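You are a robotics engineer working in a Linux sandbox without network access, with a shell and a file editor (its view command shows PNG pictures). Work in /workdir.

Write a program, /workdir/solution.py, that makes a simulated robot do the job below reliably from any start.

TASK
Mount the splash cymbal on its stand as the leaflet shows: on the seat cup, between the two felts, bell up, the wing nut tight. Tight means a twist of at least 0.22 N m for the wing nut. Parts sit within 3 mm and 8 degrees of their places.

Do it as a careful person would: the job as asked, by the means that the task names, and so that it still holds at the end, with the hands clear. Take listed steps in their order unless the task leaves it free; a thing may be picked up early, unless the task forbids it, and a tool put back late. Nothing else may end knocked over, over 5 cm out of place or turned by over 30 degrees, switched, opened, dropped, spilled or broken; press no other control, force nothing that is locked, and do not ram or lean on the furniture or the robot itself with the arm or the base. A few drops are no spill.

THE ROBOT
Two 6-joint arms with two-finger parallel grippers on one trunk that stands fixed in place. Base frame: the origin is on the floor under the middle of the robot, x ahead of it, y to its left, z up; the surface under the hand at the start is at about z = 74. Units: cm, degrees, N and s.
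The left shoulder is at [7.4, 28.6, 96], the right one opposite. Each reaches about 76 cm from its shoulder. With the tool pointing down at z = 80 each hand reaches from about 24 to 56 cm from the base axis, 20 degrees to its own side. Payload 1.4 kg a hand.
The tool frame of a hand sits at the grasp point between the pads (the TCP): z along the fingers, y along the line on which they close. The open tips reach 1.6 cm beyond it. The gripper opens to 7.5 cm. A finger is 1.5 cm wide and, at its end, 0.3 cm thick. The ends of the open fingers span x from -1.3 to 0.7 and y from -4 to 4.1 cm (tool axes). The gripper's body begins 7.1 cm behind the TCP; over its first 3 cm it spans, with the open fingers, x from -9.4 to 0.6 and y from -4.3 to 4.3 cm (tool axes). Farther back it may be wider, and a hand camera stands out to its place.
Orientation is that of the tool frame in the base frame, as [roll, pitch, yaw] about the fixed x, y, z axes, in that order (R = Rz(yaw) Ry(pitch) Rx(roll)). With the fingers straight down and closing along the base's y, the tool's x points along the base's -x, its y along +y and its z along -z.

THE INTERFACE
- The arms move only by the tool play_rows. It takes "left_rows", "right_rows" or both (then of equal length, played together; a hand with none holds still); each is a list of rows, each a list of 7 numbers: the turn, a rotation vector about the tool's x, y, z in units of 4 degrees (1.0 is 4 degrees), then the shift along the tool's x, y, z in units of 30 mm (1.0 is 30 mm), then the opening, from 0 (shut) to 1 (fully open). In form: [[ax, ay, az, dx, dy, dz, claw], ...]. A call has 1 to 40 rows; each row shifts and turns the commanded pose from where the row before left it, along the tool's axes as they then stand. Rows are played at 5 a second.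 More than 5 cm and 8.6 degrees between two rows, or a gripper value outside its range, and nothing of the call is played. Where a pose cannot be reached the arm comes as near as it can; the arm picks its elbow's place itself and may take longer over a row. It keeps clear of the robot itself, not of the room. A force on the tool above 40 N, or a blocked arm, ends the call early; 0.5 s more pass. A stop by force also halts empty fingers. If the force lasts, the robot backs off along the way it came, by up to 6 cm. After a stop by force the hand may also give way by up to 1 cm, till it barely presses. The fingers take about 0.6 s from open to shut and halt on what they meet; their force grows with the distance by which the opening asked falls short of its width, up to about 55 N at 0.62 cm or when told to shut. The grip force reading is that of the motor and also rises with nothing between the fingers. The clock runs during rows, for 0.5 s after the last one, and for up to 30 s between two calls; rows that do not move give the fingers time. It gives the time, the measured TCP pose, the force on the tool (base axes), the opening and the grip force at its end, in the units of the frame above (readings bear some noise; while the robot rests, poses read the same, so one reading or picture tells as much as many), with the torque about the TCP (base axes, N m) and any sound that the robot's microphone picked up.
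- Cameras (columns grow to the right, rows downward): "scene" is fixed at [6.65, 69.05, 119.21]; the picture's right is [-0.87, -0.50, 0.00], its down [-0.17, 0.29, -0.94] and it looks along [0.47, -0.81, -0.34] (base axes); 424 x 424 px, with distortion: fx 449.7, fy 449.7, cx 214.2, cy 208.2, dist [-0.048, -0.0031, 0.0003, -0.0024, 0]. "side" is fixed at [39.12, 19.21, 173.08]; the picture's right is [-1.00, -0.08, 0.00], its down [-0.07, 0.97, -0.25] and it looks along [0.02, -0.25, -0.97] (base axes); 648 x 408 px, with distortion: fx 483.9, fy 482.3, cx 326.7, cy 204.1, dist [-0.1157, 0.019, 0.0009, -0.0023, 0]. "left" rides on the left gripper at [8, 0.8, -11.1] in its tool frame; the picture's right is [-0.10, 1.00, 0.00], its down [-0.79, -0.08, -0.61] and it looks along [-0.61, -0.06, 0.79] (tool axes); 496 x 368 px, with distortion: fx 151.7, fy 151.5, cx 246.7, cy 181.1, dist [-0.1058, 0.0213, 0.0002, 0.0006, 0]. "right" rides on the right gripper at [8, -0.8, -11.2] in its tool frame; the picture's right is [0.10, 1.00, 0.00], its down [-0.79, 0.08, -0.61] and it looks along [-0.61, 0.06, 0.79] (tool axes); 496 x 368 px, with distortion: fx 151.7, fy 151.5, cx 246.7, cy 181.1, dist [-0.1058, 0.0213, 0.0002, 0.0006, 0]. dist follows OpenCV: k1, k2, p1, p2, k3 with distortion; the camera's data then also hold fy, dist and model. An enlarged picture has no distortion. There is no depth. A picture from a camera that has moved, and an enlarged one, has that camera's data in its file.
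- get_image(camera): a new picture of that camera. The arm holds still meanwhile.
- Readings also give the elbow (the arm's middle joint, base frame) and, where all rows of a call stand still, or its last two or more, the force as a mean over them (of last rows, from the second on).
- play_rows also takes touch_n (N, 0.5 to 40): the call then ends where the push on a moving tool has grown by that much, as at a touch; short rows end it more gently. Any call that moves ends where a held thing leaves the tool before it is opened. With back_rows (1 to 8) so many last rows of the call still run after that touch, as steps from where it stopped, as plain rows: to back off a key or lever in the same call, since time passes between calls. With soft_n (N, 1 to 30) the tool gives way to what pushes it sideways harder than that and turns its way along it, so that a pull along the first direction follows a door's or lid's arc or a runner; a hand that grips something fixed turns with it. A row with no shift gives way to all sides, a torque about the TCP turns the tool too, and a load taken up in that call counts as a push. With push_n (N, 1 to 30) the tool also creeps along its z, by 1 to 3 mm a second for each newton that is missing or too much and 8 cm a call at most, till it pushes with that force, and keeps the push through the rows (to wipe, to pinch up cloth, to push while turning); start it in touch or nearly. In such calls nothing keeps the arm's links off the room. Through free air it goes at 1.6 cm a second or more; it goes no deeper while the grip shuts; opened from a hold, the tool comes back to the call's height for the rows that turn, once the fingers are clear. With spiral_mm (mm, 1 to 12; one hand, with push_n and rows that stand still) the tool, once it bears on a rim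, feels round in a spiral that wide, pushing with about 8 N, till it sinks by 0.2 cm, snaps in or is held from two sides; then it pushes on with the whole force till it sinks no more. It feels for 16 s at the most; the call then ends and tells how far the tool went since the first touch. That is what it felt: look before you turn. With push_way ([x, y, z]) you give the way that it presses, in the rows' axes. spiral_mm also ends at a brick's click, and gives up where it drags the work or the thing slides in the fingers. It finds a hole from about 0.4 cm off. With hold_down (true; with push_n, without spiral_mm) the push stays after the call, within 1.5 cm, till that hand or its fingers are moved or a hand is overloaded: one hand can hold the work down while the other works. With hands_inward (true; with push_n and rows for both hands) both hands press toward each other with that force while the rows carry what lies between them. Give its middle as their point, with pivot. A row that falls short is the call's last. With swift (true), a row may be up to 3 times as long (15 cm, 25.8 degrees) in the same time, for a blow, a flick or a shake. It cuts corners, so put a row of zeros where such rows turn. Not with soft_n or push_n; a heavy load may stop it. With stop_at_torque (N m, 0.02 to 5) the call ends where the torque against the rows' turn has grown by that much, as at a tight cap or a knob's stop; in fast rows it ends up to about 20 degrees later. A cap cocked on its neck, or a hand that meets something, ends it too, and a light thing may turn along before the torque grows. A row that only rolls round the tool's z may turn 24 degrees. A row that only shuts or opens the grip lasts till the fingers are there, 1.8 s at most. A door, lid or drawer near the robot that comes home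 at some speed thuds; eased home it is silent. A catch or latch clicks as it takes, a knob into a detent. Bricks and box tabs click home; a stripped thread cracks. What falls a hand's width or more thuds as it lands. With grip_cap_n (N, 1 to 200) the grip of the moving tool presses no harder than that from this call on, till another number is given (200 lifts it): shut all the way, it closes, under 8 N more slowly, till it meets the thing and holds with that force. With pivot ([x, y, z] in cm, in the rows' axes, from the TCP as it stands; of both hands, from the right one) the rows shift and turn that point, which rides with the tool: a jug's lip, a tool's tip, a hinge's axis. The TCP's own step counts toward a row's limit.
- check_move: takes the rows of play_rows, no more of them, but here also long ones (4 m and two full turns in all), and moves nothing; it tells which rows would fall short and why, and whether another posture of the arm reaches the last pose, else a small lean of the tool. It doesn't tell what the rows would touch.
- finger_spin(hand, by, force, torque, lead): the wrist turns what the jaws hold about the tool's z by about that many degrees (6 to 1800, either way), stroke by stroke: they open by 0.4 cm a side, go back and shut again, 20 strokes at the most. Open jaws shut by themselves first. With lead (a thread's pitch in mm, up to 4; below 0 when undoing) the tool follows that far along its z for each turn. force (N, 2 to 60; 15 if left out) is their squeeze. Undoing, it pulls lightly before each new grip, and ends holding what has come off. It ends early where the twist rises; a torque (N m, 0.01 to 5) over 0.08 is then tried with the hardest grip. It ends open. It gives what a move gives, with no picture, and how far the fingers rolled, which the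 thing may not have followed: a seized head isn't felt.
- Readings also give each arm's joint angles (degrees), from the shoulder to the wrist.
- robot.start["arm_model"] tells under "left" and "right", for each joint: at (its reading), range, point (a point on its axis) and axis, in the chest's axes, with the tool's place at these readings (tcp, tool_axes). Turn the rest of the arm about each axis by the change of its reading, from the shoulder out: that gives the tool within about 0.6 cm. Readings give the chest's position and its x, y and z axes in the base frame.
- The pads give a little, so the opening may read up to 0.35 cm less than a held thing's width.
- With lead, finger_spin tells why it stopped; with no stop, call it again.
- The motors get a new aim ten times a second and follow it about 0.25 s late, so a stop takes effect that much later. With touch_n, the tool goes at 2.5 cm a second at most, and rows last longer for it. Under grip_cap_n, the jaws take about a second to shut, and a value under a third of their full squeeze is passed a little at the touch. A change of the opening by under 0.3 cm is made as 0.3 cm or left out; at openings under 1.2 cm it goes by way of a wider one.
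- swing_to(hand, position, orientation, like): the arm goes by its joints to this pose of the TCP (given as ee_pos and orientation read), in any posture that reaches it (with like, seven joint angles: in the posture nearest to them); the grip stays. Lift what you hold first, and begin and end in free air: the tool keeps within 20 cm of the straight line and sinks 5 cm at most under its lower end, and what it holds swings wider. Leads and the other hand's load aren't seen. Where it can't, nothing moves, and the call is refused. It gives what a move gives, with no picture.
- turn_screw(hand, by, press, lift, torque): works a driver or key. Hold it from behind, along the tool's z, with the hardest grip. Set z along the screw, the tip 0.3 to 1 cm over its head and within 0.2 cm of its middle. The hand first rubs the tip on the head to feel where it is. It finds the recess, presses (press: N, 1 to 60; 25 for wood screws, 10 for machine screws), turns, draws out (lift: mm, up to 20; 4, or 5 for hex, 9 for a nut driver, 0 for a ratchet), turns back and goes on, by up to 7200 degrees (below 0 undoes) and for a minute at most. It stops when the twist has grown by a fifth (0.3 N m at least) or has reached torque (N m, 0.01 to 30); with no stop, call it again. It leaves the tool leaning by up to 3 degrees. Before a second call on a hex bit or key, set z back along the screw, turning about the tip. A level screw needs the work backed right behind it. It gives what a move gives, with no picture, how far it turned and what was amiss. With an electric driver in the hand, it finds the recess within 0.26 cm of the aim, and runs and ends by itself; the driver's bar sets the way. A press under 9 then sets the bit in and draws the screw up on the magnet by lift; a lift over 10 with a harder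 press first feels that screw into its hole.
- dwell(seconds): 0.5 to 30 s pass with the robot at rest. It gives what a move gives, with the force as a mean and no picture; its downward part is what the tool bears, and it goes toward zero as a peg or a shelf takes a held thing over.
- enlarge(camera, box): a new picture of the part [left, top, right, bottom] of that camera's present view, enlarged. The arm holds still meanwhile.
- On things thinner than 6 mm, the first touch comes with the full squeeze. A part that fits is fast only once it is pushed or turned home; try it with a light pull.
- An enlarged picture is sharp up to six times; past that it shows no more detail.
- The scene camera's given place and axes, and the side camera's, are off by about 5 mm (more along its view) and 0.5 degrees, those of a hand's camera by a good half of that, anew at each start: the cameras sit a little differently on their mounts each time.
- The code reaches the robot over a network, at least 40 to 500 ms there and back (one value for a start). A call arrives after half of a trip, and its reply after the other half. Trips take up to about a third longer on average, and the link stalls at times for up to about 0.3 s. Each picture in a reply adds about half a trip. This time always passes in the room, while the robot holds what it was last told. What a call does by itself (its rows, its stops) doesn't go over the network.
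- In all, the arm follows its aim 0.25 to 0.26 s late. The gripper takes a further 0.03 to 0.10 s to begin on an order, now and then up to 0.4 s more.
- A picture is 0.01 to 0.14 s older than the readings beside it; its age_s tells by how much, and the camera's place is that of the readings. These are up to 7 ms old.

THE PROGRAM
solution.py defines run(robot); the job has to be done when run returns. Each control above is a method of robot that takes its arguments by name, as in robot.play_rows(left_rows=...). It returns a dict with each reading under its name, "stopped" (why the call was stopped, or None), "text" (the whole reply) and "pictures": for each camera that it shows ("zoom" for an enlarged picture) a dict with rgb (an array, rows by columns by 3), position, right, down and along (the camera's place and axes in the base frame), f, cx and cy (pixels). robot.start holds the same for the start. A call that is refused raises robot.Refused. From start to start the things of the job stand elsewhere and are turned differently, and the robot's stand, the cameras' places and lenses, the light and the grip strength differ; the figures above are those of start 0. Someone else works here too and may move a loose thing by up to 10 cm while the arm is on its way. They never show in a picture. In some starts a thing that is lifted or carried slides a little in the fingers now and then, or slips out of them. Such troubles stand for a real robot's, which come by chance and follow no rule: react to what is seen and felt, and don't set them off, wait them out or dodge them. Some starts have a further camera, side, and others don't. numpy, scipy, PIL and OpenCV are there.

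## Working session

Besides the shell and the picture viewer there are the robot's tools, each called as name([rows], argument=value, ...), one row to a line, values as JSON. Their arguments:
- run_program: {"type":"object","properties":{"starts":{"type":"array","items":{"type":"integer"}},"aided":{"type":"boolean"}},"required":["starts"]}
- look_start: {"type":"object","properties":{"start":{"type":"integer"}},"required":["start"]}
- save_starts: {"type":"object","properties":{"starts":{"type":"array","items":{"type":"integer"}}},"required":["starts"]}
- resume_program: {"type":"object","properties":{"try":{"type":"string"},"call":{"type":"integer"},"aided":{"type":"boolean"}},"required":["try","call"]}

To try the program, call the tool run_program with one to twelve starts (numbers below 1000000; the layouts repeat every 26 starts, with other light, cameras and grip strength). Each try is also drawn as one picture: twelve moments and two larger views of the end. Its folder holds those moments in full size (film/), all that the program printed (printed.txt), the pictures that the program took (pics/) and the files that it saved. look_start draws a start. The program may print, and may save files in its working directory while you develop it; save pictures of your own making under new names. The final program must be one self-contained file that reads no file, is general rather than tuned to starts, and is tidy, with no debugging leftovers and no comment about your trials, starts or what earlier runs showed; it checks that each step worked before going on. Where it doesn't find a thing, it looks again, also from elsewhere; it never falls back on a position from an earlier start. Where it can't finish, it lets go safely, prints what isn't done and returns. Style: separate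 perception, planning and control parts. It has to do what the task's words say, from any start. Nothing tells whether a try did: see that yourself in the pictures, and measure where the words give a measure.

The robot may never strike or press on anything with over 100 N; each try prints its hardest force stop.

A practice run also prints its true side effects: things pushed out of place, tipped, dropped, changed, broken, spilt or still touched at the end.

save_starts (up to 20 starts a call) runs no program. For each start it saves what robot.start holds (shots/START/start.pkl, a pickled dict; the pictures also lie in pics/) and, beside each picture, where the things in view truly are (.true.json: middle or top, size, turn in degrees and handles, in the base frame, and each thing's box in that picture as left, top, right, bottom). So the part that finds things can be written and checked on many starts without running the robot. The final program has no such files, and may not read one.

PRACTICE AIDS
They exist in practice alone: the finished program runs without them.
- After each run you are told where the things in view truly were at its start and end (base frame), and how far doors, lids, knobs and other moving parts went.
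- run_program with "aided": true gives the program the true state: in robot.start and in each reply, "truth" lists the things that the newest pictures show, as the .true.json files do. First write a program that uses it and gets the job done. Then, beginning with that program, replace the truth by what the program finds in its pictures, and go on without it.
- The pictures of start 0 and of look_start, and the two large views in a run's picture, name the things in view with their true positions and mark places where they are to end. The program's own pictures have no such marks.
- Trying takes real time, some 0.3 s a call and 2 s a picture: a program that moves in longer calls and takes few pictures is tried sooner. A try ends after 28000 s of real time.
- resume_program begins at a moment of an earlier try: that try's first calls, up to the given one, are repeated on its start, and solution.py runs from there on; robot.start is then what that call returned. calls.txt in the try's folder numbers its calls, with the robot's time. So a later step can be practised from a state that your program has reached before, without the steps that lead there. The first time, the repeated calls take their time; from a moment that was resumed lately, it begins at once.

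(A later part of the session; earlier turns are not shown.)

```bash
cd /workdir; cat src/a_geometry.py src/b_shapes.py
```

```text
"""Mount a splash cymbal on its stand: seat cup, felt, cymbal, felt, wing nut.

Perception fits the outlines of known shapes to the hand cameras' pictures, planning picks
hand poses and routes that are reachable and clear, control moves the soft arms and does the
steps. Lengths are in cm. Azimuths, leans and tilts are in degrees, rotation vectors and
joint angles in radians.
"""
from itertools import product
from typing import NamedTuple

import cv2
import numpy as np
from scipy.ndimage import binary_erosion, gaussian_filter, gaussian_filter1d, maximum_filter, maximum_filter1d
from scipy.spatial import ConvexHull, KDTree
from scipy.spatial.transform import Rotation


# ======================================================================================
# Geometry
# ======================================================================================

UP = np.array([0.0, 0.0, 1.0])


def length(v):
    return np.linalg.norm(v, axis=-1)


def unit(v):
    return v / (length(v)[..., None] + 1e-12)


def turn(vector):
    return Rotation.from_rotvec(vector).as_matrix()


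def turn_of(matrix):
    return Rotation.from_matrix(matrix).as_rotvec()


def turn_between(a, b):
    """The shortest rotation that takes the unit vector a to b."""
    axis = np.cross(a, b)
    return turn(unit(axis) * np.arctan2(length(axis), a @ b))


def yawed(degrees):
    return turn(UP * np.radians(degrees))


def bearing(v):
    return np.degrees(np.arctan2(v[1], v[0]))


def wrapped(degrees, period=360):
    return (degrees + period / 2) % period - period / 2


def leaning(azimuth, lean, roll=0.0):
    """Tool axes with the fingers leaning from straight down toward an azimuth."""
    return Rotation.from_euler("ZYZ", [azimuth, 180 - lean, roll], degrees=True).as_matrix()


def spread(shift, degrees):
    """Standard deviations of a pose: three shifts and three turns."""
    return np.r_[np.broadcast_to(shift, 3), np.radians(np.broadcast_to(degrees, 3))] + 1e-6


def circle(radius, height, count):
    angles = np.linspace(0, 2 * np.pi, count, endpoint=False)
    return np.c_[radius * np.cos(angles), radius * np.sin(angles), np.full(count, height)]


class Pose:
    """A position p and axes R."""

    def __init__(self, p=(0, 0, 0), R=np.eye(3)):
        self.p, self.R = np.array(p, float), np.array(R, float)

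    def __matmul__(self, other):
        return Pose(self.out(other.p), self.R @ other.R)

    def inv(self):
        return Pose(-self.p @ self.R, self.R.T)

    def out(self, x):
        return np.asarray(x) @ self.R.T + self.p

    def into(self, x):
        return (np.asarray(x) - self.p) @ self.R

    def shifted(self, d):
        return Pose(self.p + d, self.R)

    def moved(self, d):
        return Pose(self.p + d[:3], turn(d[3:]) @ self.R)

    def turned(self, R, centre):
        return Pose(centre + R @ (self.p - centre), R @ self.R)

    def minus(self, other):
        return np.r_[self.p - other.p, turn_of(self.R @ other.R.T)]

    def tilt(self):
        return np.degrees(np.arccos(np.clip(self.R[2, 2], -1, 1)))


# ======================================================================================
# Shapes
# ======================================================================================
# A contour is a list of pieces (points, tangents, outward directions, look). The look names
# the colour step across the outline; "edge" stands for any step.

class Lathe:
    """A solid of revolution; its profile runs (radius, height) with the solid on its left."""

    def __init__(self, profile, looks, creases=()):
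        self.profile, self.looks, self.creases = np.array(profile, float), looks, creases
        step = np.diff(self.profile, axis=0)
        self.normals = unit(np.c_[step[:, 1], -step[:, 0]])
        rings = [ring for a, b in zip(self.profile, self.profile[1:])
                 for ring in np.linspace(a, b, int(length(b - a) / 1.5) + 1, endpoint=False)]
        self.points = np.vstack([circle(r, h, int(5 * r) + 4) for r, h in rings])

    def contour(self, eye, spacing):
        return [*self.rims(eye, spacing), *self.flanks(eye, spacing)]

    def rims(self, eye, spacing):
        for i, (r, h) in enumerate(self.profile[1:-1], 1):
            (a, b), (c, d) = self.normals[i - 1:i + 1]
            if self.looks[i] is None or a * d - b * c <= 0:
                continue
            radial = circle(1, 0, int(np.clip(2 * np.pi * r / spacing, 12, 160)))
            x, tangent = r * radial + h * UP, np.cross(UP, radial)
            below, above = a * radial + b * UP, c * radial + d * UP
            sees_below, sees_above = ((n * (eye - x)).sum(1) > 0 for n in (below, above))
            rim, crease = sees_below != sees_above, sees_below & sees_above & (i in self.creases)
            yield x[rim], tangent[rim], (below + above)[rim], self.looks[i]
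            yield x[crease], tangent[crease], (below - above)[crease], "edge"

    def flanks(self, eye, spacing):
        for (r0, h0), (r1, h1), (a, b), look in zip(self.profile, self.profile[1:], self.normals, self.looks):
            if a < 0.3 or look is None:
                continue
            cos = (r0 - b / a * (eye[2] - h0)) / max(length(eye[:2]), 1e-6)
            for side in (1, -1) if abs(cos) < 1 else ():
                radial = yawed(bearing(eye) + side * np.degrees(np.arccos(cos)))[:, 0]
                yield straight(r0 * radial + h0 * UP, r1 * radial + h1 * UP, a * radial + b * UP, look, spacing)

    def hides(self, eye, x):
        d = x - eye
        far = 1 - 0.12 / length(d)
        rise = np.where(abs(d[:, 2]) < 1e-9, 1e-9, d[:, 2])
        hit = np.zeros(len(x), bool)
        for (r0, h0), (r1, h1) in zip(self.profile, self.profile[1:]):
            if h0 == h1:
                t = (h0 - eye[2]) / rise
                r = length(eye[:2] + t[:, None] * d[:, :2])
                hit |= (t > 0) & (t < far) & (r > min(r0, r1)) & (r < max(r0, r1))
                continue
            slope = (r1 - r0) / (h1 - h0)
            r_eye = r0 + slope * (eye[2] - h0)
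            a = (d[:, :2] ** 2).sum(1) - (slope * rise) ** 2
            b = d[:, :2] @ eye[:2] - r_eye * slope * rise
            disc = b * b - a * (eye[:2] @ eye[:2] - r_eye ** 2)
            cuts = disc > 1e-3 * a * a / (d * d).sum(1)
            for sign in (1, -1):
                t = (-b + sign * np.sqrt(np.maximum(disc, 0))) / (a + 1e-12)
                z = eye[2] + t * rise
                hit |= cuts & (t > 0) & (t < far) & (z > min(h0, h1)) & (z < max(h0, h1))
        return hit


class Hull:
    """A convex body."""

    def __init__(self, points):
        self.points = np.array(points, float)
        planes = np.unique(ConvexHull(self.points).equations.round(6), axis=0)
        self.normals, self.offsets = planes[:, :3], -planes[:, 3]

    def hides(self, eye, x):
        rate = (x - eye) @ self.normals.T
        t = (self.offsets - 0.01 - self.normals @ eye) / np.where(abs(rate) < 1e-9, 1e-9, rate)
        return np.where(rate < 0, t, 0).max(1) < np.where(rate >= 0, t, 1).min(1)

    def distance(self, x):
        return (x @ self.normals.T - self.offsets).max(-1)


class Plate(Hull):
    """A convex outline in the x-z plane, drawn out along y."""

    def __init__(self, outline, half):
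        super().__init__([(x, y, z) for y in (-half, half) for x, z in outline])
        on_face = abs(self.points @ self.normals.T - self.offsets) < 1e-4
        self.edges = [(self.points[a], self.points[b], np.flatnonzero(on_face[a] & on_face[b]))
                      for a in range(len(on_face)) for b in range(a) if (on_face[a] & on_face[b]).sum() == 2]

    def contour(self, eye, spacing):
        facing = self.normals @ eye > self.offsets
        return [straight(a, b, self.normals[f] + self.normals[g] * (1 if facing[f] != facing[g] else -1),
                         "edge", spacing) for a, b, (f, g) in self.edges if facing[f] or facing[g]]


class Wire:
    """A bare outline; side tells on which side of it, as it is seen, the body lies."""

    def __init__(self, points, side, look, spacing=0.0):
        self.points, self.side, self.look, self.spacing = np.array(points, float), side, look, spacing

    def contour(self, eye, spacing):
        return [straight(a, b, self.side * unit(np.cross(b - a, eye - a)), self.look, max(spacing, self.spacing))
                for a, b in zip(self.points, self.points[1:])]

    def hides(self, eye, x):
        return np.zeros(len(x), bool)


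def straight(a, b, outward, look, spacing):
    count = int(length(b - a) / spacing)
    s = (np.arange(count)[:, None] + 0.5) / max(count, 1)
    return a + s * (b - a), 0 * s + unit(b - a), 0 * s + outward, look


def block(xs, ys, zs):
    return list(product(xs, ys, zs))


class Thing:
    """Solids at a pose; a soft thing is scaled along its own axes."""

    def __init__(self, solids, pose=Pose()):
        self.solids, self.pose, self.scale = solids, pose, np.ones(3)

    def local(self, x):
        return self.pose.into(x) / self.scale

    def points(self):
        return self.pose.out(np.vstack([solid.points for solid in self.solids]))

    def hides(self, eye, x):
        eye, x = self.local(eye), self.local(x)
        return np.any([solid.hides(eye, x) for solid in self.solids], axis=0)


class Kind(NamedTuple):
    """What a part looks like and how it is handled; heights count from its lower face."""
    name: str
    solids: list
    look: str
    radius: float
    height: float
    rests: tuple = ((0, 0),)  # tilt and roll of each way in which it can lie
    hole: float = 0.0  # height at which the rod enters
    depth: float = 0.0  # how far below the rod's top the hole is brought before the hand opens
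    hold: float = 0.0  # height of the point on its axis by which a grip is aimed
    pad: tuple = (0, 0, 1)  # that point in the tool frame
    leans: tuple = (32, 39, 25, 45, 18)  # the first is the best
    roll: float = 0.0  # of the left hand
    opening: float = 0.0
    squeeze: float = 0.0
    widths: tuple = ()  # least and most opening of a good grip


class Part(Thing):
    def __init__(self, kind, seat=None):
        super().__init__(kind.solids)
        self.kind, self.seat = kind, seat
        self.known = self.handled = self.mounted = False
        self.origin = None  # where it was last found lying

    @property
    def middle(self):
        return self.pose.out(UP * self.kind.height / 2)

    @property
    def hole(self):
        return self.pose.out(UP * self.kind.hole)

    @property
    def hold(self):
        return self.pose.out(UP * self.kind.hold)

    def gripped(self, hand):
        """The pose that the part takes when the fingers shut on it."""
        closing, axis = hand.R[:, 1], self.pose.R[:, 2]
        if self.kind is CYMBAL:
            normal = closing * np.sign(closing @ axis)
            slope = turn(np.cross(unit(hand.p - self.hold), normal) * np.radians(CYMBAL_SLOPE))
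            return self.pose.turned(slope @ turn_between(axis, normal), self.hold)
        pose = self.pose
        if self.kind is not NUT:
            across = unit(np.cross(closing, axis))
            pose = pose.turned(np.c_[across, closing, np.cross(across, closing)] @ pose.R.T, self.hold)
        return pose.shifted(closing * (closing @ (hand.p - self.hold)))


BOARD_Z, BOARD_THICKNESS, BOARD_HALF = 74.9, 0.9, np.array([10.64, 27.62])
COLLAR_TOP, SLEEVE_TOP, ROD_TOP, PEG_HEIGHT = 12.2, 15.79, 16.9, 4.8
CYMBAL_SLOPE = 8.0
LEAFLET_GAP = 16.0  # the leaflet leans back from this far behind the board's middle
HUB_RADIUS = 0.945
WING_TIP = 1.93
WING = [(0.9, 0.3), (2, 0.78), (2.27, WING_TIP), (1.62, 2.37), (0.8, 1.38)]
FOOT_TOP = [(1, 1.8, 5.94), (2.7, 1.6, 1.145)]  # radii, heights
CYMBAL_TOP = [(2, 2.7, 7.6), (1.33, 0.72, 0.15)]

BOARD = [Wire([(*(BOARD_HALF * s), 0) for s in ((1, -1), (1, 1), (-1, 1), (-1, -1), (1, -1))], 1, "grey", 0.3)]
PEG = [Lathe([(0, 0), (1.5, 0), (1.5, 6), (0.45, 6), (0.45, 6.8), (0, 6.8)], [None] * 6)]
STAND = Kind(
    "stand",
    [Lathe([(0, 0.1), (5.97, 0.15), (5.94, 1.145), (1.8, 1.6), (1, 2.7), (0.795, 2.7), (0.795, 11.32),
            (1.137, 11.32), (1.137, COLLAR_TOP), (0.4, COLLAR_TOP), (0.4, 16.8), (0.3, ROD_TOP), (0, ROD_TOP)],
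           [None, "dark", "dark", None, None] + ["edge"] * 7, creases=(8,))],
    "dark", radius=6.0, height=1.6)
CUP = Kind(
    "seat cup",
    [Lathe([(0.45, 0), (1.888, 0.02), (1.888, 0.89), (0.595, 0.89), (0.595, 3.585), (0.45, 3.585), (0.45, 0)],
           ["dark"] * 5 + [None])],
    "dark", radius=1.9, height=3.585, rests=((0, 0), (90, 0), (115.6, 0)),
    depth=4.5, hold=2.5, opening=4.4, squeeze=30, widths=(0.8, 1.5))
FELT = Kind(
    "felt",
    [Lathe([(0.72, 0), (1.785, 0), (1.785, 1.19), (0.72, 1.19), (0.72, 0)], ["red"] * 3 + ["edge"], creases=(2, 3))],
    "red", radius=1.785, height=1.19, rests=((0, 0), (90, 0)),
    depth=1.6, hold=0.9, opening=6.0, squeeze=4, widths=(2.3, 3.7))
CYMBAL = Kind(
    "cymbal",
    [Lathe([(0.68, 1.2), (1.95, 1.2), (2.65, 0.62), (7.57, 0), (7.6, 0.15), (2.7, 0.72), (2, 1.33), (0.68, 1.33),
            (0.68, 1.2)], [None] * 3 + ["brass"] * 2 + [None, None, "edge"])],
    "brass", radius=7.6, height=1.33, rests=((0, 0), (180, 0)), hole=1.2,
    depth=2.6, hold=1.24, pad=(6.28, 0, 0), leans=(85, 80), roll=-90, opening=4.4, squeeze=200, widths=(0.06, 0.6))
NUT = Kind(
    "wing nut",
    [Lathe([(0.43, 0), (HUB_RADIUS, 0), (HUB_RADIUS, 1.37), (0.43, 1.37), (0.43, 0)], ["edge"] * 4, creases=(2, 3)),
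     Plate(WING, 0.2), Plate([(-x, z) for x, z in WING], 0.2)],
    "edge", radius=2.27, height=2.37, rests=((0, 0), (90, 18), (90, -18)),
    depth=0.3, hold=1.55, opening=6.5, squeeze=25, widths=(4.15, 4.8))
STACK = [(CUP, COLLAR_TOP), (FELT, 13.09), (CYMBAL, 13.09), (FELT, 14.45), (NUT, 15.9)]  # heights on the stand

FINGER_OUTLINE = np.array([(-3.48, 0, -2.2), (-0.6, 0, 1.53), (0.54, 0, 1.55), (0.6, 0.27, 1.6), (0.6, 0.76, -1.15),
                           (0.6, 1.36, -2.6)])
FINGER_SECTIONS = [(1.65, -0.65, 0.33), (-1.2, -2.8, 0.85), (-6, -7, 2.4), (-7.1, -9.4, 2.4)]  # z, back, thickness
HAND_BODY = [Hull(block((-9.4, 0.7), (-5, 5), (-10.5, -7.1))), Hull(block((-7.6, -1.2), (-3.2, 3.2), (-24, -10)))]
HAND_CAMERA = Hull(block((0, 10.5), (-3, 3), (-15, -10.5)))
LINK_RADIUS = 4.5
HAND_BALLS = [(-4.4, 0, -10), (5.5, 0, -12.5), (-2, 0, -3)]  # the hand as balls of that radius


def finger_wires(width):
    return [Wire((FINGER_OUTLINE + [0, width / 2, 0]) * [1, side, 1], -side, "dark") for side in (1, -1)]


def hand_solids(width):
    solids = list(HAND_BODY)
    for side in (1, -1):
        rings = [block((back, 0.68), (side * (width / 2 - 0.03), side * (width / 2 + thickness)), [z])
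                 for z, back, thickness in FINGER_SECTIONS]
        solids += [Hull(a + b) for a, b in zip(rings, rings[1:])]
    return solids
```

```bash
cd /workdir; cat src/c_fitting.py
```

```text
# ======================================================================================
# Perception: fitting outlines to pictures
# ======================================================================================

RANDOM = np.random.default_rng(0)
LOOKS = {  # how the log colour steps on the way out of a body
    "grey": np.array([0.5, 0.5, -1]),
    "brass": np.array([-0.5, -0.5, 1]),
    "dark": np.ones(3) / 3,
    "red": np.array([-1.0, 1, 0]),
}


def log_colour(rgb):
    return np.log(rgb + np.float32(14))


def camera_pose(picture):
    axes = np.array([picture["right"], picture["down"], picture["along"]], float).T
    return Pose(picture["position"], turn(turn_of(axes)))


class View:
    """A picture from a camera that is mounted on a thing."""

    def __init__(self, picture, carrier, mount):
        self.rgb = np.asarray(picture["rgb"], np.float32)
        self.carrier, self.mount = carrier, mount
        self.f = np.array([picture["f"], picture.get("fy", picture["f"])])
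        self.centre = np.array([picture["cx"], picture["cy"]])
        self.dist = np.array(picture.get("dist", np.zeros(5)), float)
        self.size = np.array(self.rgb.shape[1::-1])

    @property
    def pose(self):
        return self.carrier.pose @ self.mount

    def project(self, x):
        q = self.pose.into(x)
        u, v = (q[..., i] / np.maximum(q[..., 2], 1e-3) for i in (0, 1))
        k1, k2, p1, p2, k3 = self.dist
        r2 = np.minimum(u * u + v * v, 25)
        gain = 1 + r2 * (k1 + r2 * (k2 + r2 * k3))
        bent = [u * gain + 2 * p1 * u * v + p2 * (r2 + 2 * u * u), v * gain + p1 * (r2 + 2 * v * v) + 2 * p2 * u * v]
        return np.stack(bent, -1) * self.f + self.centre

    def shows(self, x, cover):
        """Which of the points are in the picture and not behind one of the covering things."""
        uv = self.project(x)
        seen = ((uv > 2) & (uv < self.size - 3)).all(-1)
        for thing in cover:
            seen[seen] = ~thing.hides(self.pose.p, x[seen])
        return seen

    def sample(self, uv):
        uv = uv.astype(np.float32)
        return cv2.remap(self.rgb, uv[..., 0], uv[..., 1], cv2.INTER_LINEAR, borderMode=cv2.BORDER_REPLICATE)


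class Trace:
    """The visible contour of one thing in one view, with the picture's edges across it."""

    def __init__(self, view, thing, cover=()):
        self.view, self.thing = view, thing
        eye = view.pose.p
        spacing = 3.5 * max(length(thing.pose.p - eye), 8) / view.f[0]
        pieces = [piece for solid in thing.solids for piece in solid.contour(thing.local(eye), spacing)]
        x, tangent, outward = (np.vstack([piece[i] for piece in pieces]) for i in range(3))
        x, tangent, outward = thing.pose.out(x * thing.scale), tangent @ thing.pose.R.T, outward @ thing.pose.R.T
        keep = view.shows(x + 0.02 * unit(outward), [thing, *cover])
        self.x, self.uv = x[keep], view.project(x[keep])
        self.looks = np.concatenate([np.full(len(piece[0]), piece[3]) for piece in pieces])[keep]
        slope = np.stack([(view.project(self.x + 1e-3 * e) - self.uv) / 1e-3 for e in np.eye(3)], -1)
        self.along = unit(np.einsum("nij,nj->ni", slope, tangent[keep]))
        self.across = self.along[:, ::-1] * [1, -1]
        self.across[np.einsum("ni,nij,nj->n", self.across, slope, outward[keep]) < 0] *= -1
        self.slope = np.einsum("ni,nij->nj", self.across, slope)
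        self.good = np.zeros(len(self.x), bool)

    def jacobian(self, body):
        """Pixels across the contour for each shift and turn of a body."""
        sign = (body is self.thing) - (body is self.view.carrier)
        return sign * np.c_[self.slope, np.cross(self.x - body.pose.p, self.slope)]

    def colours(self, offsets):
        """Colours at offsets across the contour, smoothed along it."""
        uv = self.uv[:, None] + offsets[..., None] * self.across[:, None]
        span = np.clip(self.view.f[0] / 220, 1.2, 3.6)
        return np.mean([self.view.sample(uv + k * self.along[:, None]) for k in np.linspace(-span, span, 5)], axis=0)

    def response(self, reach):
        """Edge strength at the offsets -reach..reach, in half pixels."""
        c = log_colour(self.colours(np.arange(-2 * reach - 3, 2 * reach + 4) / 2))
        step = (c[:, 6:] + c[:, 5:-1] + c[:, 4:-2] - c[:, 2:-4] - c[:, 1:-5] - c[:, :-6]) / 3
        strength = np.sqrt((step ** 2).mean(2))
        for look, weights in LOOKS.items():
            strength[self.looks == look] = np.maximum(step[self.looks == look] @ weights, 0)
        return strength

    def edges(self, reach):
        """The offset of the likeliest edge at each point, and how far it can be trusted."""
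        strength = self.response(reach + 2)
        offsets = np.arange(strength.shape[1]) / 2 - reach - 2
        strength *= (strength >= maximum_filter1d(strength, 5, axis=1)) & (abs(offsets) <= reach)
        best = (np.sqrt(strength) * np.exp(-(offsets / reach) ** 2)).argmax(1)
        offset, peak = offsets[best], strength[np.arange(len(best)), best]
        for _ in range(2):
            light = self.colours(offset[:, None] + np.linspace(-2, 2, 9)) ** 2.2
            jump = light[:, -1] - light[:, 0]
            share = np.einsum("nsc,nc->n", light - light[:, :1], jump) / ((jump ** 2).sum(1) + 1e-6)
            offset = offset + np.clip(2 - (share - 0.5) / 2, -0.6, 0.6)
        return offset, np.clip((peak - 0.02) / 0.12, 0, 1)


def search(body, sigma, traces, count=600):
    """Move a body to where its contours lie best on edges, within about 2.5 sigma; gives a score."""
    traces = [trace for trace in traces if len(trace.x)]
    if not traces:
        return 0.0
    J = np.vstack([trace.jacobian(body) for trace in traces]) * sigma
    reach = int(np.clip(2.5 * np.percentile(length(J), 90), 4, 70))
    strength = np.vstack([trace.response(reach) for trace in traces])
    strength = strength / (strength + 0.15)
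    strength = np.pad(strength - 0.7 * gaussian_filter1d(strength, 16, axis=1), ((0, 0), (1, 1)))
    pool, scale = np.zeros((1, 6)), 1.1
    for width in np.geomspace(max(reach / 7, 1), 0.7, 7):
        soft = gaussian_filter1d(maximum_filter1d(strength, int(2 * width) * 2 + 1, axis=1), width, axis=1)
        soft[:, [0, -1]] = 0
        first = len(pool) == 1
        scatter = np.linalg.inv(np.eye(6) / scale ** 2 + (0 if first else J.T @ J / len(J) / (2 * width) ** 2))
        parents = pool[RANDOM.integers(len(pool), size=3 * count if first else count)]
        pool = np.vstack([pool, parents + RANDOM.normal(size=parents.shape) @ np.linalg.cholesky(scatter).T])
        columns = np.clip(np.rint(2 * (pool @ J.T + reach)).astype(int) + 1, 0, soft.shape[1] - 1)
        score = soft[np.arange(len(J)), columns].mean(1) - 0.003 * (pool ** 2).sum(1)
        pool, scale = pool[np.argsort(-score)[:30]], scale * 0.7
    body.pose = body.pose.moved(pool[0] * sigma)
    return score.max()


def refine(priors, make_traces, reaches=(5, 3, 2)):
    """Robust least squares over the poses of several bodies, given as {body: (pose, sigma)}."""
    stiffness = np.concatenate([sigma for _, sigma in priors.values()]) ** -2.0
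    for reach in reaches:
        traces = [trace for trace in make_traces() if len(trace.x)]
        if not traces:
            return [], np.diag(1 / stiffness)
        J = np.vstack([np.hstack([trace.jacobian(body) for body in priors]) for trace in traces])
        offset, trust = (np.concatenate(column) for column in zip(*[trace.edges(reach) for trace in traces]))
        strain = np.concatenate([body.pose.minus(pose) for body, (pose, _) in priors.items()])
        step = np.zeros(len(strain))
        for width in np.geomspace(reach, max(reach / 3, 0.8), 6):
            weight = trust / (1 + ((offset - J @ step) / width) ** 2) ** 2
            information = J.T @ (weight[:, None] * J) + np.diag(stiffness)
            step = np.linalg.solve(information, J.T @ (weight * offset) - stiffness * strain)
        for body, change in zip(priors, step.reshape(-1, 6)):
            body.pose = body.pose.moved(change)
    good = (abs(offset - J @ step) < 1.2) & (trust > 0.25)
    for trace, share in zip(traces, np.split(good, np.cumsum([len(trace.x) for trace in traces]))):
        trace.good = share
    return traces, np.linalg.inv(information)


def agreement(traces, thing=None):
    """The share of an outline that lies on edges; a short outline counts for less."""
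    good = [trace.good for trace in traces if thing in (None, trace.thing)]
    return sum(g.sum() for g in good) / max(sum(len(g) for g in good), 40)
```

```bash
cd /workdir; cat src/d_scene.py
```

```text
# ======================================================================================
# Perception: the scene
# ======================================================================================

GLIMPSED, SEEN, SURE = 0.35, 0.5, 0.65  # levels of agreement between an outline and the picture


def wide_view(arm):
    return View(arm.robot.get_image(camera=arm.side)["pictures"][arm.side], arm.hand, arm.mount)


def enlarged_view(arm, wide, middle, half_width):
    half = wide.size * np.clip(half_width / wide.size[0], 1 / 12, 1 / 2)
    middle = np.clip(middle, half, wide.size - half)
    box = [float(v) for v in (*(middle - half), *(middle + half))]
    return View(arm.robot.enlarge(camera=arm.side, box=box)["pictures"]["zoom"], arm.hand, arm.mount)


def close_view(arm, wide, point, radius):
    """An enlarged picture of a ball round a point."""
    rim = wide.project(point + circle(radius, 0, 4) @ wide.pose.R.T)
    middle = wide.project(point)
    return enlarged_view(arm, wide, middle, (abs(rim - middle).max(0) * wide.size[0] / wide.size).max())


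def calibrate_camera(arm, wide):
    """Find where the hand's camera truly sits, from the outline of the open fingers."""
    view = enlarged_view(arm, wide, wide.project(arm.pose.out([-1, 0, 0])), wide.size[0] / 8)
    camera, fingers = Thing([], arm.mount), Thing(finger_wires(arm.OPENING))
    view.carrier, view.mount = camera, Pose()
    sigma = spread(0.25, 0.3)
    search(camera, sigma, [Trace(view, fingers)])
    traces, _ = refine({camera: (arm.mount, sigma)}, lambda: [Trace(view, fingers)], (6, 3, 2))
    if agreement(traces) >= SEEN:
        arm.mount = wide.mount = camera.pose
        arm.calibrated = True


def plan_view(view, xs, ys, z, cover):
    """A picture laid out on a level plane: the cells' places, their colours, which are seen."""
    cells = np.stack(np.meshgrid(xs, ys, [z], indexing="ij"), -1)[:, :, 0]
    return cells, view.sample(view.project(cells)), view.shows(cells, cover)


def blobs(image, size):
    """High where an image has a round bright patch, low along lines."""
    a, b, c = (-gaussian_filter(image, size, order) * size ** 2 for order in ((2, 0), (1, 1), (0, 2)))
    return (a + c) / 2 - np.hypot((a - c) / 2, b)


def board_in(view):
    """Roughly where a view puts the grey board."""
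    cells, colours, seen = plan_view(view, np.arange(15, 80), np.arange(-60, 61), BOARD_Z, [view.carrier])
    grey = -log_colour(colours) @ LOOKS["grey"]
    grey = np.clip(grey - np.median(grey[seen]) - 0.15, -0.15, 0.15) * seen
    offsets = np.stack(np.mgrid[-32:33, -32:33], -1)
    fits = []
    for yaw in range(-90, 90, 4):
        beyond = (abs(offsets @ yawed(yaw)[:2, :2]) - BOARD_HALF).max(-1)
        template = (beyond < 4) * np.where(beyond < 0, 1.0, -1.0)
        score = cv2.filter2D(grey, -1, template, borderType=cv2.BORDER_CONSTANT)
        fits.append((score.max(), yaw, score.argmax()))
    _, yaw, cell = max(fits)
    return Pose(cells.reshape(-1, 3)[cell], yawed(yaw))


def turned_round(kind, tilt, roll):
    """Axes with a tilt and a roll, at azimuths all round."""
    R = Rotation.from_euler("XZ", [tilt, roll], degrees=True).as_matrix()
    count = 9 if kind is NUT and tilt % 180 == 0 else int(17.5 * np.sin(np.radians(tilt))) + 1
    return [yawed(yaw) @ R for yaw in np.linspace(0, 360 if tilt % 180 else 180, count, endpoint=False)]


def resting_axes(kind):
    return [turned_round(kind, tilt, roll) for tilt, roll in kind.rests]


def leaning_axes(kind):
    tilts, rolls = range(20, 100 if kind is FELT else 180, 20), range(0, 180, 30 if kind is NUT else 180)
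    return [[R for tilt, roll in product(tilts, rolls) for R in turned_round(kind, tilt, roll)]]


def along_sight(eye, x, z):
    """Where the lines of sight through some points meet a level."""
    return eye + (x - eye) * ((z - eye[2]) / (x[..., 2] - eye[2]))[..., None]


class Scene:
    """What is known of the things; the board is the reference for every other pose."""

    def __init__(self, arms):
        self.arms = arms
        self.board, self.stand = Thing(BOARD), Part(STAND)
        self.parts = [Part(kind, seat) for kind, seat in STACK]
        self.cymbal, self.peg = self.parts[2], Thing(PEG)

    def bodies(self):
        return [part for part in (self.stand, *self.parts) if part.known]

    def obstacles(self, apart):
        """Points on all things but one."""
        return np.vstack([thing.points() for thing in (self.peg, *self.bodies()) if thing is not apart])

    def cover(self, thing):
        return [other for other in self.bodies() + [arm.hand for arm in self.arms] if other is not thing]

    def other(self, arm):
        return self.arms[arm is self.arms[0]]

    def landmarks(self):
        return [self.board, self.stand] if self.stand.known else [self.board]

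    def on_rod(self, height):
        return self.stand.pose.p + height * UP

    def beyond_board(self, x):
        return (abs(self.board.pose.into(x)[..., :2]) - BOARD_HALF).max(-1)

    def ground(self, x):
        """The height of what lies below some points: table, board, the stand's foot or the mounted cymbal."""
        level = BOARD_Z - BOARD_THICKNESS * (self.beyond_board(x) > 0.4)
        for part, (radii, heights), there in ((self.stand, FOOT_TOP, self.stand.known),
                                              (self.cymbal, CYMBAL_TOP, self.cymbal.mounted)):
            r, z = length((x - part.pose.p)[..., :2]), part.pose.p[2]
            level = np.where(there & (r < radii[-1]) & (x[..., 2] > z), z + np.interp(r, radii, heights), level)
        return level

    def traces(self, views, things):
        return [Trace(view, thing, self.cover(thing)) for view in views for thing in things]

    def find_board(self, views):
        """Place the board, and both hands against it, from a wide view of each hand."""
        priors = {arm.hand: (arm.pose, arm.bias.sigma()) for arm in self.arms}
        apparent = [board_in(view) for view in views]
        self.board.pose = apparent[0]
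        for view, pose in zip(views, apparent):
            view.carrier.pose = self.board.pose @ pose.inv() @ view.carrier.pose
            for sigma in spread(1.5, 2.0), spread(0.7, 1.0), spread(0.3, 0.4):
                search(view.carrier, sigma, self.traces([view], [self.board]))
        priors[self.board] = (self.board.pose, spread([8, 8, 0], [0, 0, 20]))
        traces, covariance = refine(priors, lambda: self.traces(views, [self.board]), (5, 5, 3, 3, 2))
        found = all(agreement([t for t in traces if t.view is view]) >= SEEN for view in views)
        for arm in self.arms:
            seen, arm.hand.pose = arm.pose, priors[arm.hand][0]
            if found:
                arm.observe(seen, np.diag(spread(0.1, 0.15) ** 2))
        return found

    def look(self, arm):
        """A wide picture, with the hand's pose corrected by the board and the stand."""
        wide = wide_view(arm)
        guess, stand, doubt = arm.pose, self.stand.pose, np.hypot(arm.bias.sigma(), spread(0.1, 0.15))
        for sigma in doubt, 2.5 * doubt:
            search(arm.hand, sigma, self.traces([wide], self.landmarks()))
            priors = {arm.hand: (guess, 2 * sigma), self.stand: (stand, spread([0.08, 0.08, 0], 0))}
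            traces, covariance = refine(priors, lambda: self.traces([wide], self.landmarks()))
            seen, arm.hand.pose = arm.pose, guess
            if agreement(traces, self.board) >= SEEN:
                break
            self.stand.pose = stand
        else:
            return wide
        arm.observe(seen, covariance[:6, :6])
        in_sight = sum(len(trace.x) for trace in traces if trace.thing is self.stand) > 40
        if in_sight and agreement(traces, self.stand) < SEEN / 2:
            self.stand.known = False
        self.restack()
        return wide

    def restack(self):
        for part in self.parts:
            if part.mounted:
                part.pose = Pose(self.on_rod(part.pose.p[2] - BOARD_Z), part.pose.R)

    def locate(self, part, views, sigma):
        """Refine a part's pose; gives the share of its outline that the pictures bear out."""
        guess = part.pose
        search(part, sigma, self.traces(views, [part]))
        search(part, sigma / 3, self.traces(views, [part]), 200)
        return agreement(refine({part: (guess, 2 * sigma)}, lambda: self.traces(views, [part]))[0])

    def best_of(self, part, views, groups, sigma):
        """Put a part at the best of some guesses, the first group being the likeliest; gives its agreement."""
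        fine = []
        for poses in groups:
            rough = []
            for part.pose in poses:
                rough.append((search(part, sigma, self.traces(views, [part]), 100 + 600 // len(poses)), part.pose))
            handicap = 0.05 if fine else 0
            for _, part.pose in sorted(rough, key=lambda fit: -fit[0])[:min(2 + len(poses) // 25, 8)]:
                fine.append((self.locate(part, views, sigma / 2) - handicap, part.pose))
        score, part.pose = max(fine, key=lambda fit: fit[0])
        return score

    def spots(self, part, view, floor):
        """Places over a floor where something of the part's colour and size stands out, each with a score."""
        kind, eye, cell = part.kind, view.pose.p, part.kind.radius / 7
        x, y, _ = self.board.pose.p
        xs, ys = np.arange(x - 26, x + LEAFLET_GAP, cell), np.arange(y - 44, y + 44, cell)
        cells, colours, seen = plan_view(view, xs, ys, floor + (5.5 if kind is CYMBAL else 1.7), self.cover(part))
        behind, tones = along_sight(eye, cells, floor), log_colour(colours)
        seen &= view.shows(behind, [other for other in self.parts if other.known and not other.mounted])
        seen &= self.ground(cells) > floor - 1
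        beyond = self.beyond_board(behind)
        on_board = beyond < 0
        if not seen.any():
            return []
        if kind.look in LOOKS:
            board, table = (np.median(tones[seen & region if (seen & region).any() else seen], axis=0)
                            for region in (on_board, ~on_board))
            cue = (np.where(on_board[..., None], board, table) - tones) @ LOOKS[kind.look]
        else:
            cue = 2 * length(tones - gaussian_filter(tones, (2, 2, 0)))
            seen &= (beyond < -0.3) | (beyond > 1.5)
        score = blobs(np.maximum(cue, 0) * binary_erosion(seen, iterations=3), 4.5) * np.where(on_board, 1, 0.7)
        peaks = (score == maximum_filter(score, 13)) & (score > 0.025)
        return list(zip(score[peaks], cells[peaks]))

    def likely_spots(self, part, view):
        floors = [BOARD_Z] + [self.cymbal.pose.p[2]] * int(self.cymbal.mounted)
        ranked = sorted((spot for floor in floors for spot in self.spots(part, view, floor)), key=lambda spot: -spot[0])
        spots = [spot for _, spot in ranked[:4]]
        if part.origin is not None and view.shows(part.origin[None], self.cover(part))[0]:
            spots.insert(1, along_sight(view.pose.p, part.origin, np.array(part.origin[2] + 1.7)))
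        return spots

    def lying_at(self, part, R, eye, spot, raised=0.0):
        """The pose with given axes in which a part lies on the ground and is seen at a spot."""
        if part.kind is STAND:
            return Pose(along_sight(eye, spot, BOARD_Z + 0.8) - 0.8 * UP)
        middle = R[:, 2] * min(part.kind.height / 2, 1.0)
        height = middle[2] - Thing(part.solids, Pose(R=R)).points()[:, 2].min() + raised
        return Pose(along_sight(eye, spot, self.ground(spot) + height) - middle, R)

    def find(self, part, arm, wide):
        """Look for a part in a wide view and check the likely spots in enlarged ones.

        The poses in which it rests on level ground are tried first, then those in which it may lean on something.
        """
        kind, eye = part.kind, wide.pose.p
        slack = 0.2 + 0.15 * kind.radius
        part.known, best = False, (0, part.pose)
        spots, views = self.likely_spots(part, wide), {}
        rounds = [(resting_axes(kind), 0, spread([slack, slack, 0.03], [1, 1, 7]), SEEN)]
        if kind is CYMBAL:
            rounds.insert(0, ([[np.eye(3)]], PEG_HEIGHT, *rounds[0][2:]))
        if kind is not STAND and self.stand.known:
            rounds.append((leaning_axes(kind), 0, spread(slack, 8), SURE))
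        for (groups, raised, sigma, enough), (i, spot) in product(rounds, enumerate(spots)):
            if i not in views:
                views[i] = close_view(arm, wide, spot, 1.5 * kind.radius + 1.5)
            poses = [[self.lying_at(part, R, eye, spot, raised) for R in group] for group in groups]
            score = self.best_of(part, [views[i]], poses, sigma)
            if score > max(best[0], enough):
                best = score, part.pose
            if score > enough + 0.15:
                break
        part.known, part.pose = best[0] > 0, best[1]
        if part.known:
            self.note(part)
        return part.known

    def note(self, part):
        """Draw what follows from where a part was found."""
        part.origin = part.middle
        if part.kind is CYMBAL and not part.handled and part.pose.p[2] > BOARD_Z + PEG_HEIGHT - 1:
            self.peg.pose = Pose([*part.pose.p[:2], BOARD_Z])
        if part.kind is STAND:
            part.pose = Pose([*part.pose.p[:2], BOARD_Z])
            self.restack()

    def find_on_rod(self, part, arms):
        """Look for a part that was let go on the rod, and note whether it lies on its seat."""
        R = yawed(bearing(part.pose.R[:, 0]))
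        if part.kind is NUT:
            place = self.on_rod(np.clip(part.pose.p[2] - BOARD_Z, part.seat, ROD_TOP))
            groups = [[Pose(place, yawed(yaw) @ R) for yaw in yaws] for yaws in ([0], range(20, 180, 20))]
        else:
            heights = np.arange(part.seat, ROD_TOP - part.kind.hole, 0.4)
            groups = [[Pose(self.on_rod(height), R) for height in some] for some in (heights[:1], heights[1:])]
        part.pose, part.mounted = groups[0][0], False
        part.known = self.gauge(part, arms, groups) >= SEEN
        miss = part.pose.p - self.on_rod(ROD_TOP if part.kind is NUT else part.seat)
        leeway = 2 if part.kind is NUT else 1  # a nut on its thread must never be lifted
        part.mounted = part.known and max(length(miss[:2]) / 0.6, miss[2] / 0.3, part.pose.tilt() / 8) < leeway

    def confirm(self, part, arm, wide):
        """Check from close by that a part is still where it was, and refine its pose."""
        view = close_view(arm, wide, part.middle, part.kind.radius + 2)
        level = part.pose.tilt() < 4 and abs(part.pose.p[2] - BOARD_Z) < 0.3
        sigma = spread([0.3, 0.3, 0.03], [1, 1, 5]) if level else spread(0.3, [2, 2, 5])
        part.known = self.locate(part, [view], sigma) >= SEEN
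        return part.known

    def gauge(self, part, arms, groups=None):
        """Measure a part against the rod with the cameras of some hands; gives its agreement."""
        wides = [self.look(arm) for arm in arms]
        top = self.on_rod(ROD_TOP - 1)
        balls = [(part.middle, 9), (top, 2.5)] if part.kind is CYMBAL else [((part.middle + top) / 2, 3.4)]
        closes = [close_view(arm, wide, *ball) for arm, wide in zip(arms, wides) for ball in balls]
        priors = {arm.hand: (arm.pose, spread(0.15, 0.25)) for arm in arms}
        priors[self.stand] = (self.stand.pose, spread([0.05, 0.05, 0], 0))
        groups = groups or [[part.pose]]
        for arm in arms:
            own = [view for view in closes if view.carrier is arm.hand]
            search(arm.hand, spread(0.06, 0.05), self.traces(own, [self.stand]))
        fits = []
        for sigma in spread(0.12, 2), spread(0.35, 6), spread(0.6, 12):
            fits.append((self.best_of(part, closes, groups, sigma) - 0.05 * len(fits), part.pose))
            if fits[-1][0] >= SEEN:
                break
        _, part.pose = max(fits, key=lambda fit: fit[0])
        priors[part] = (part.pose, spread(0.2, 3))
        traces, covariance = refine(
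            priors, lambda: self.traces(wides, self.landmarks()) + self.traces(closes, [self.stand, part]))
        if agreement(traces, part) < GLIMPSED:
            part.pose = groups[0][0]
        gap = self.stand.pose.p - part.pose.p
        for i, arm in enumerate(arms):
            arm.observe(arm.pose, covariance[6 * i:6 * i + 6, 6 * i:6 * i + 6])
        self.stand.pose = Pose([*(part.pose.p + gap)[:2], BOARD_Z])
        self.restack()
        return agreement(traces, part)
```

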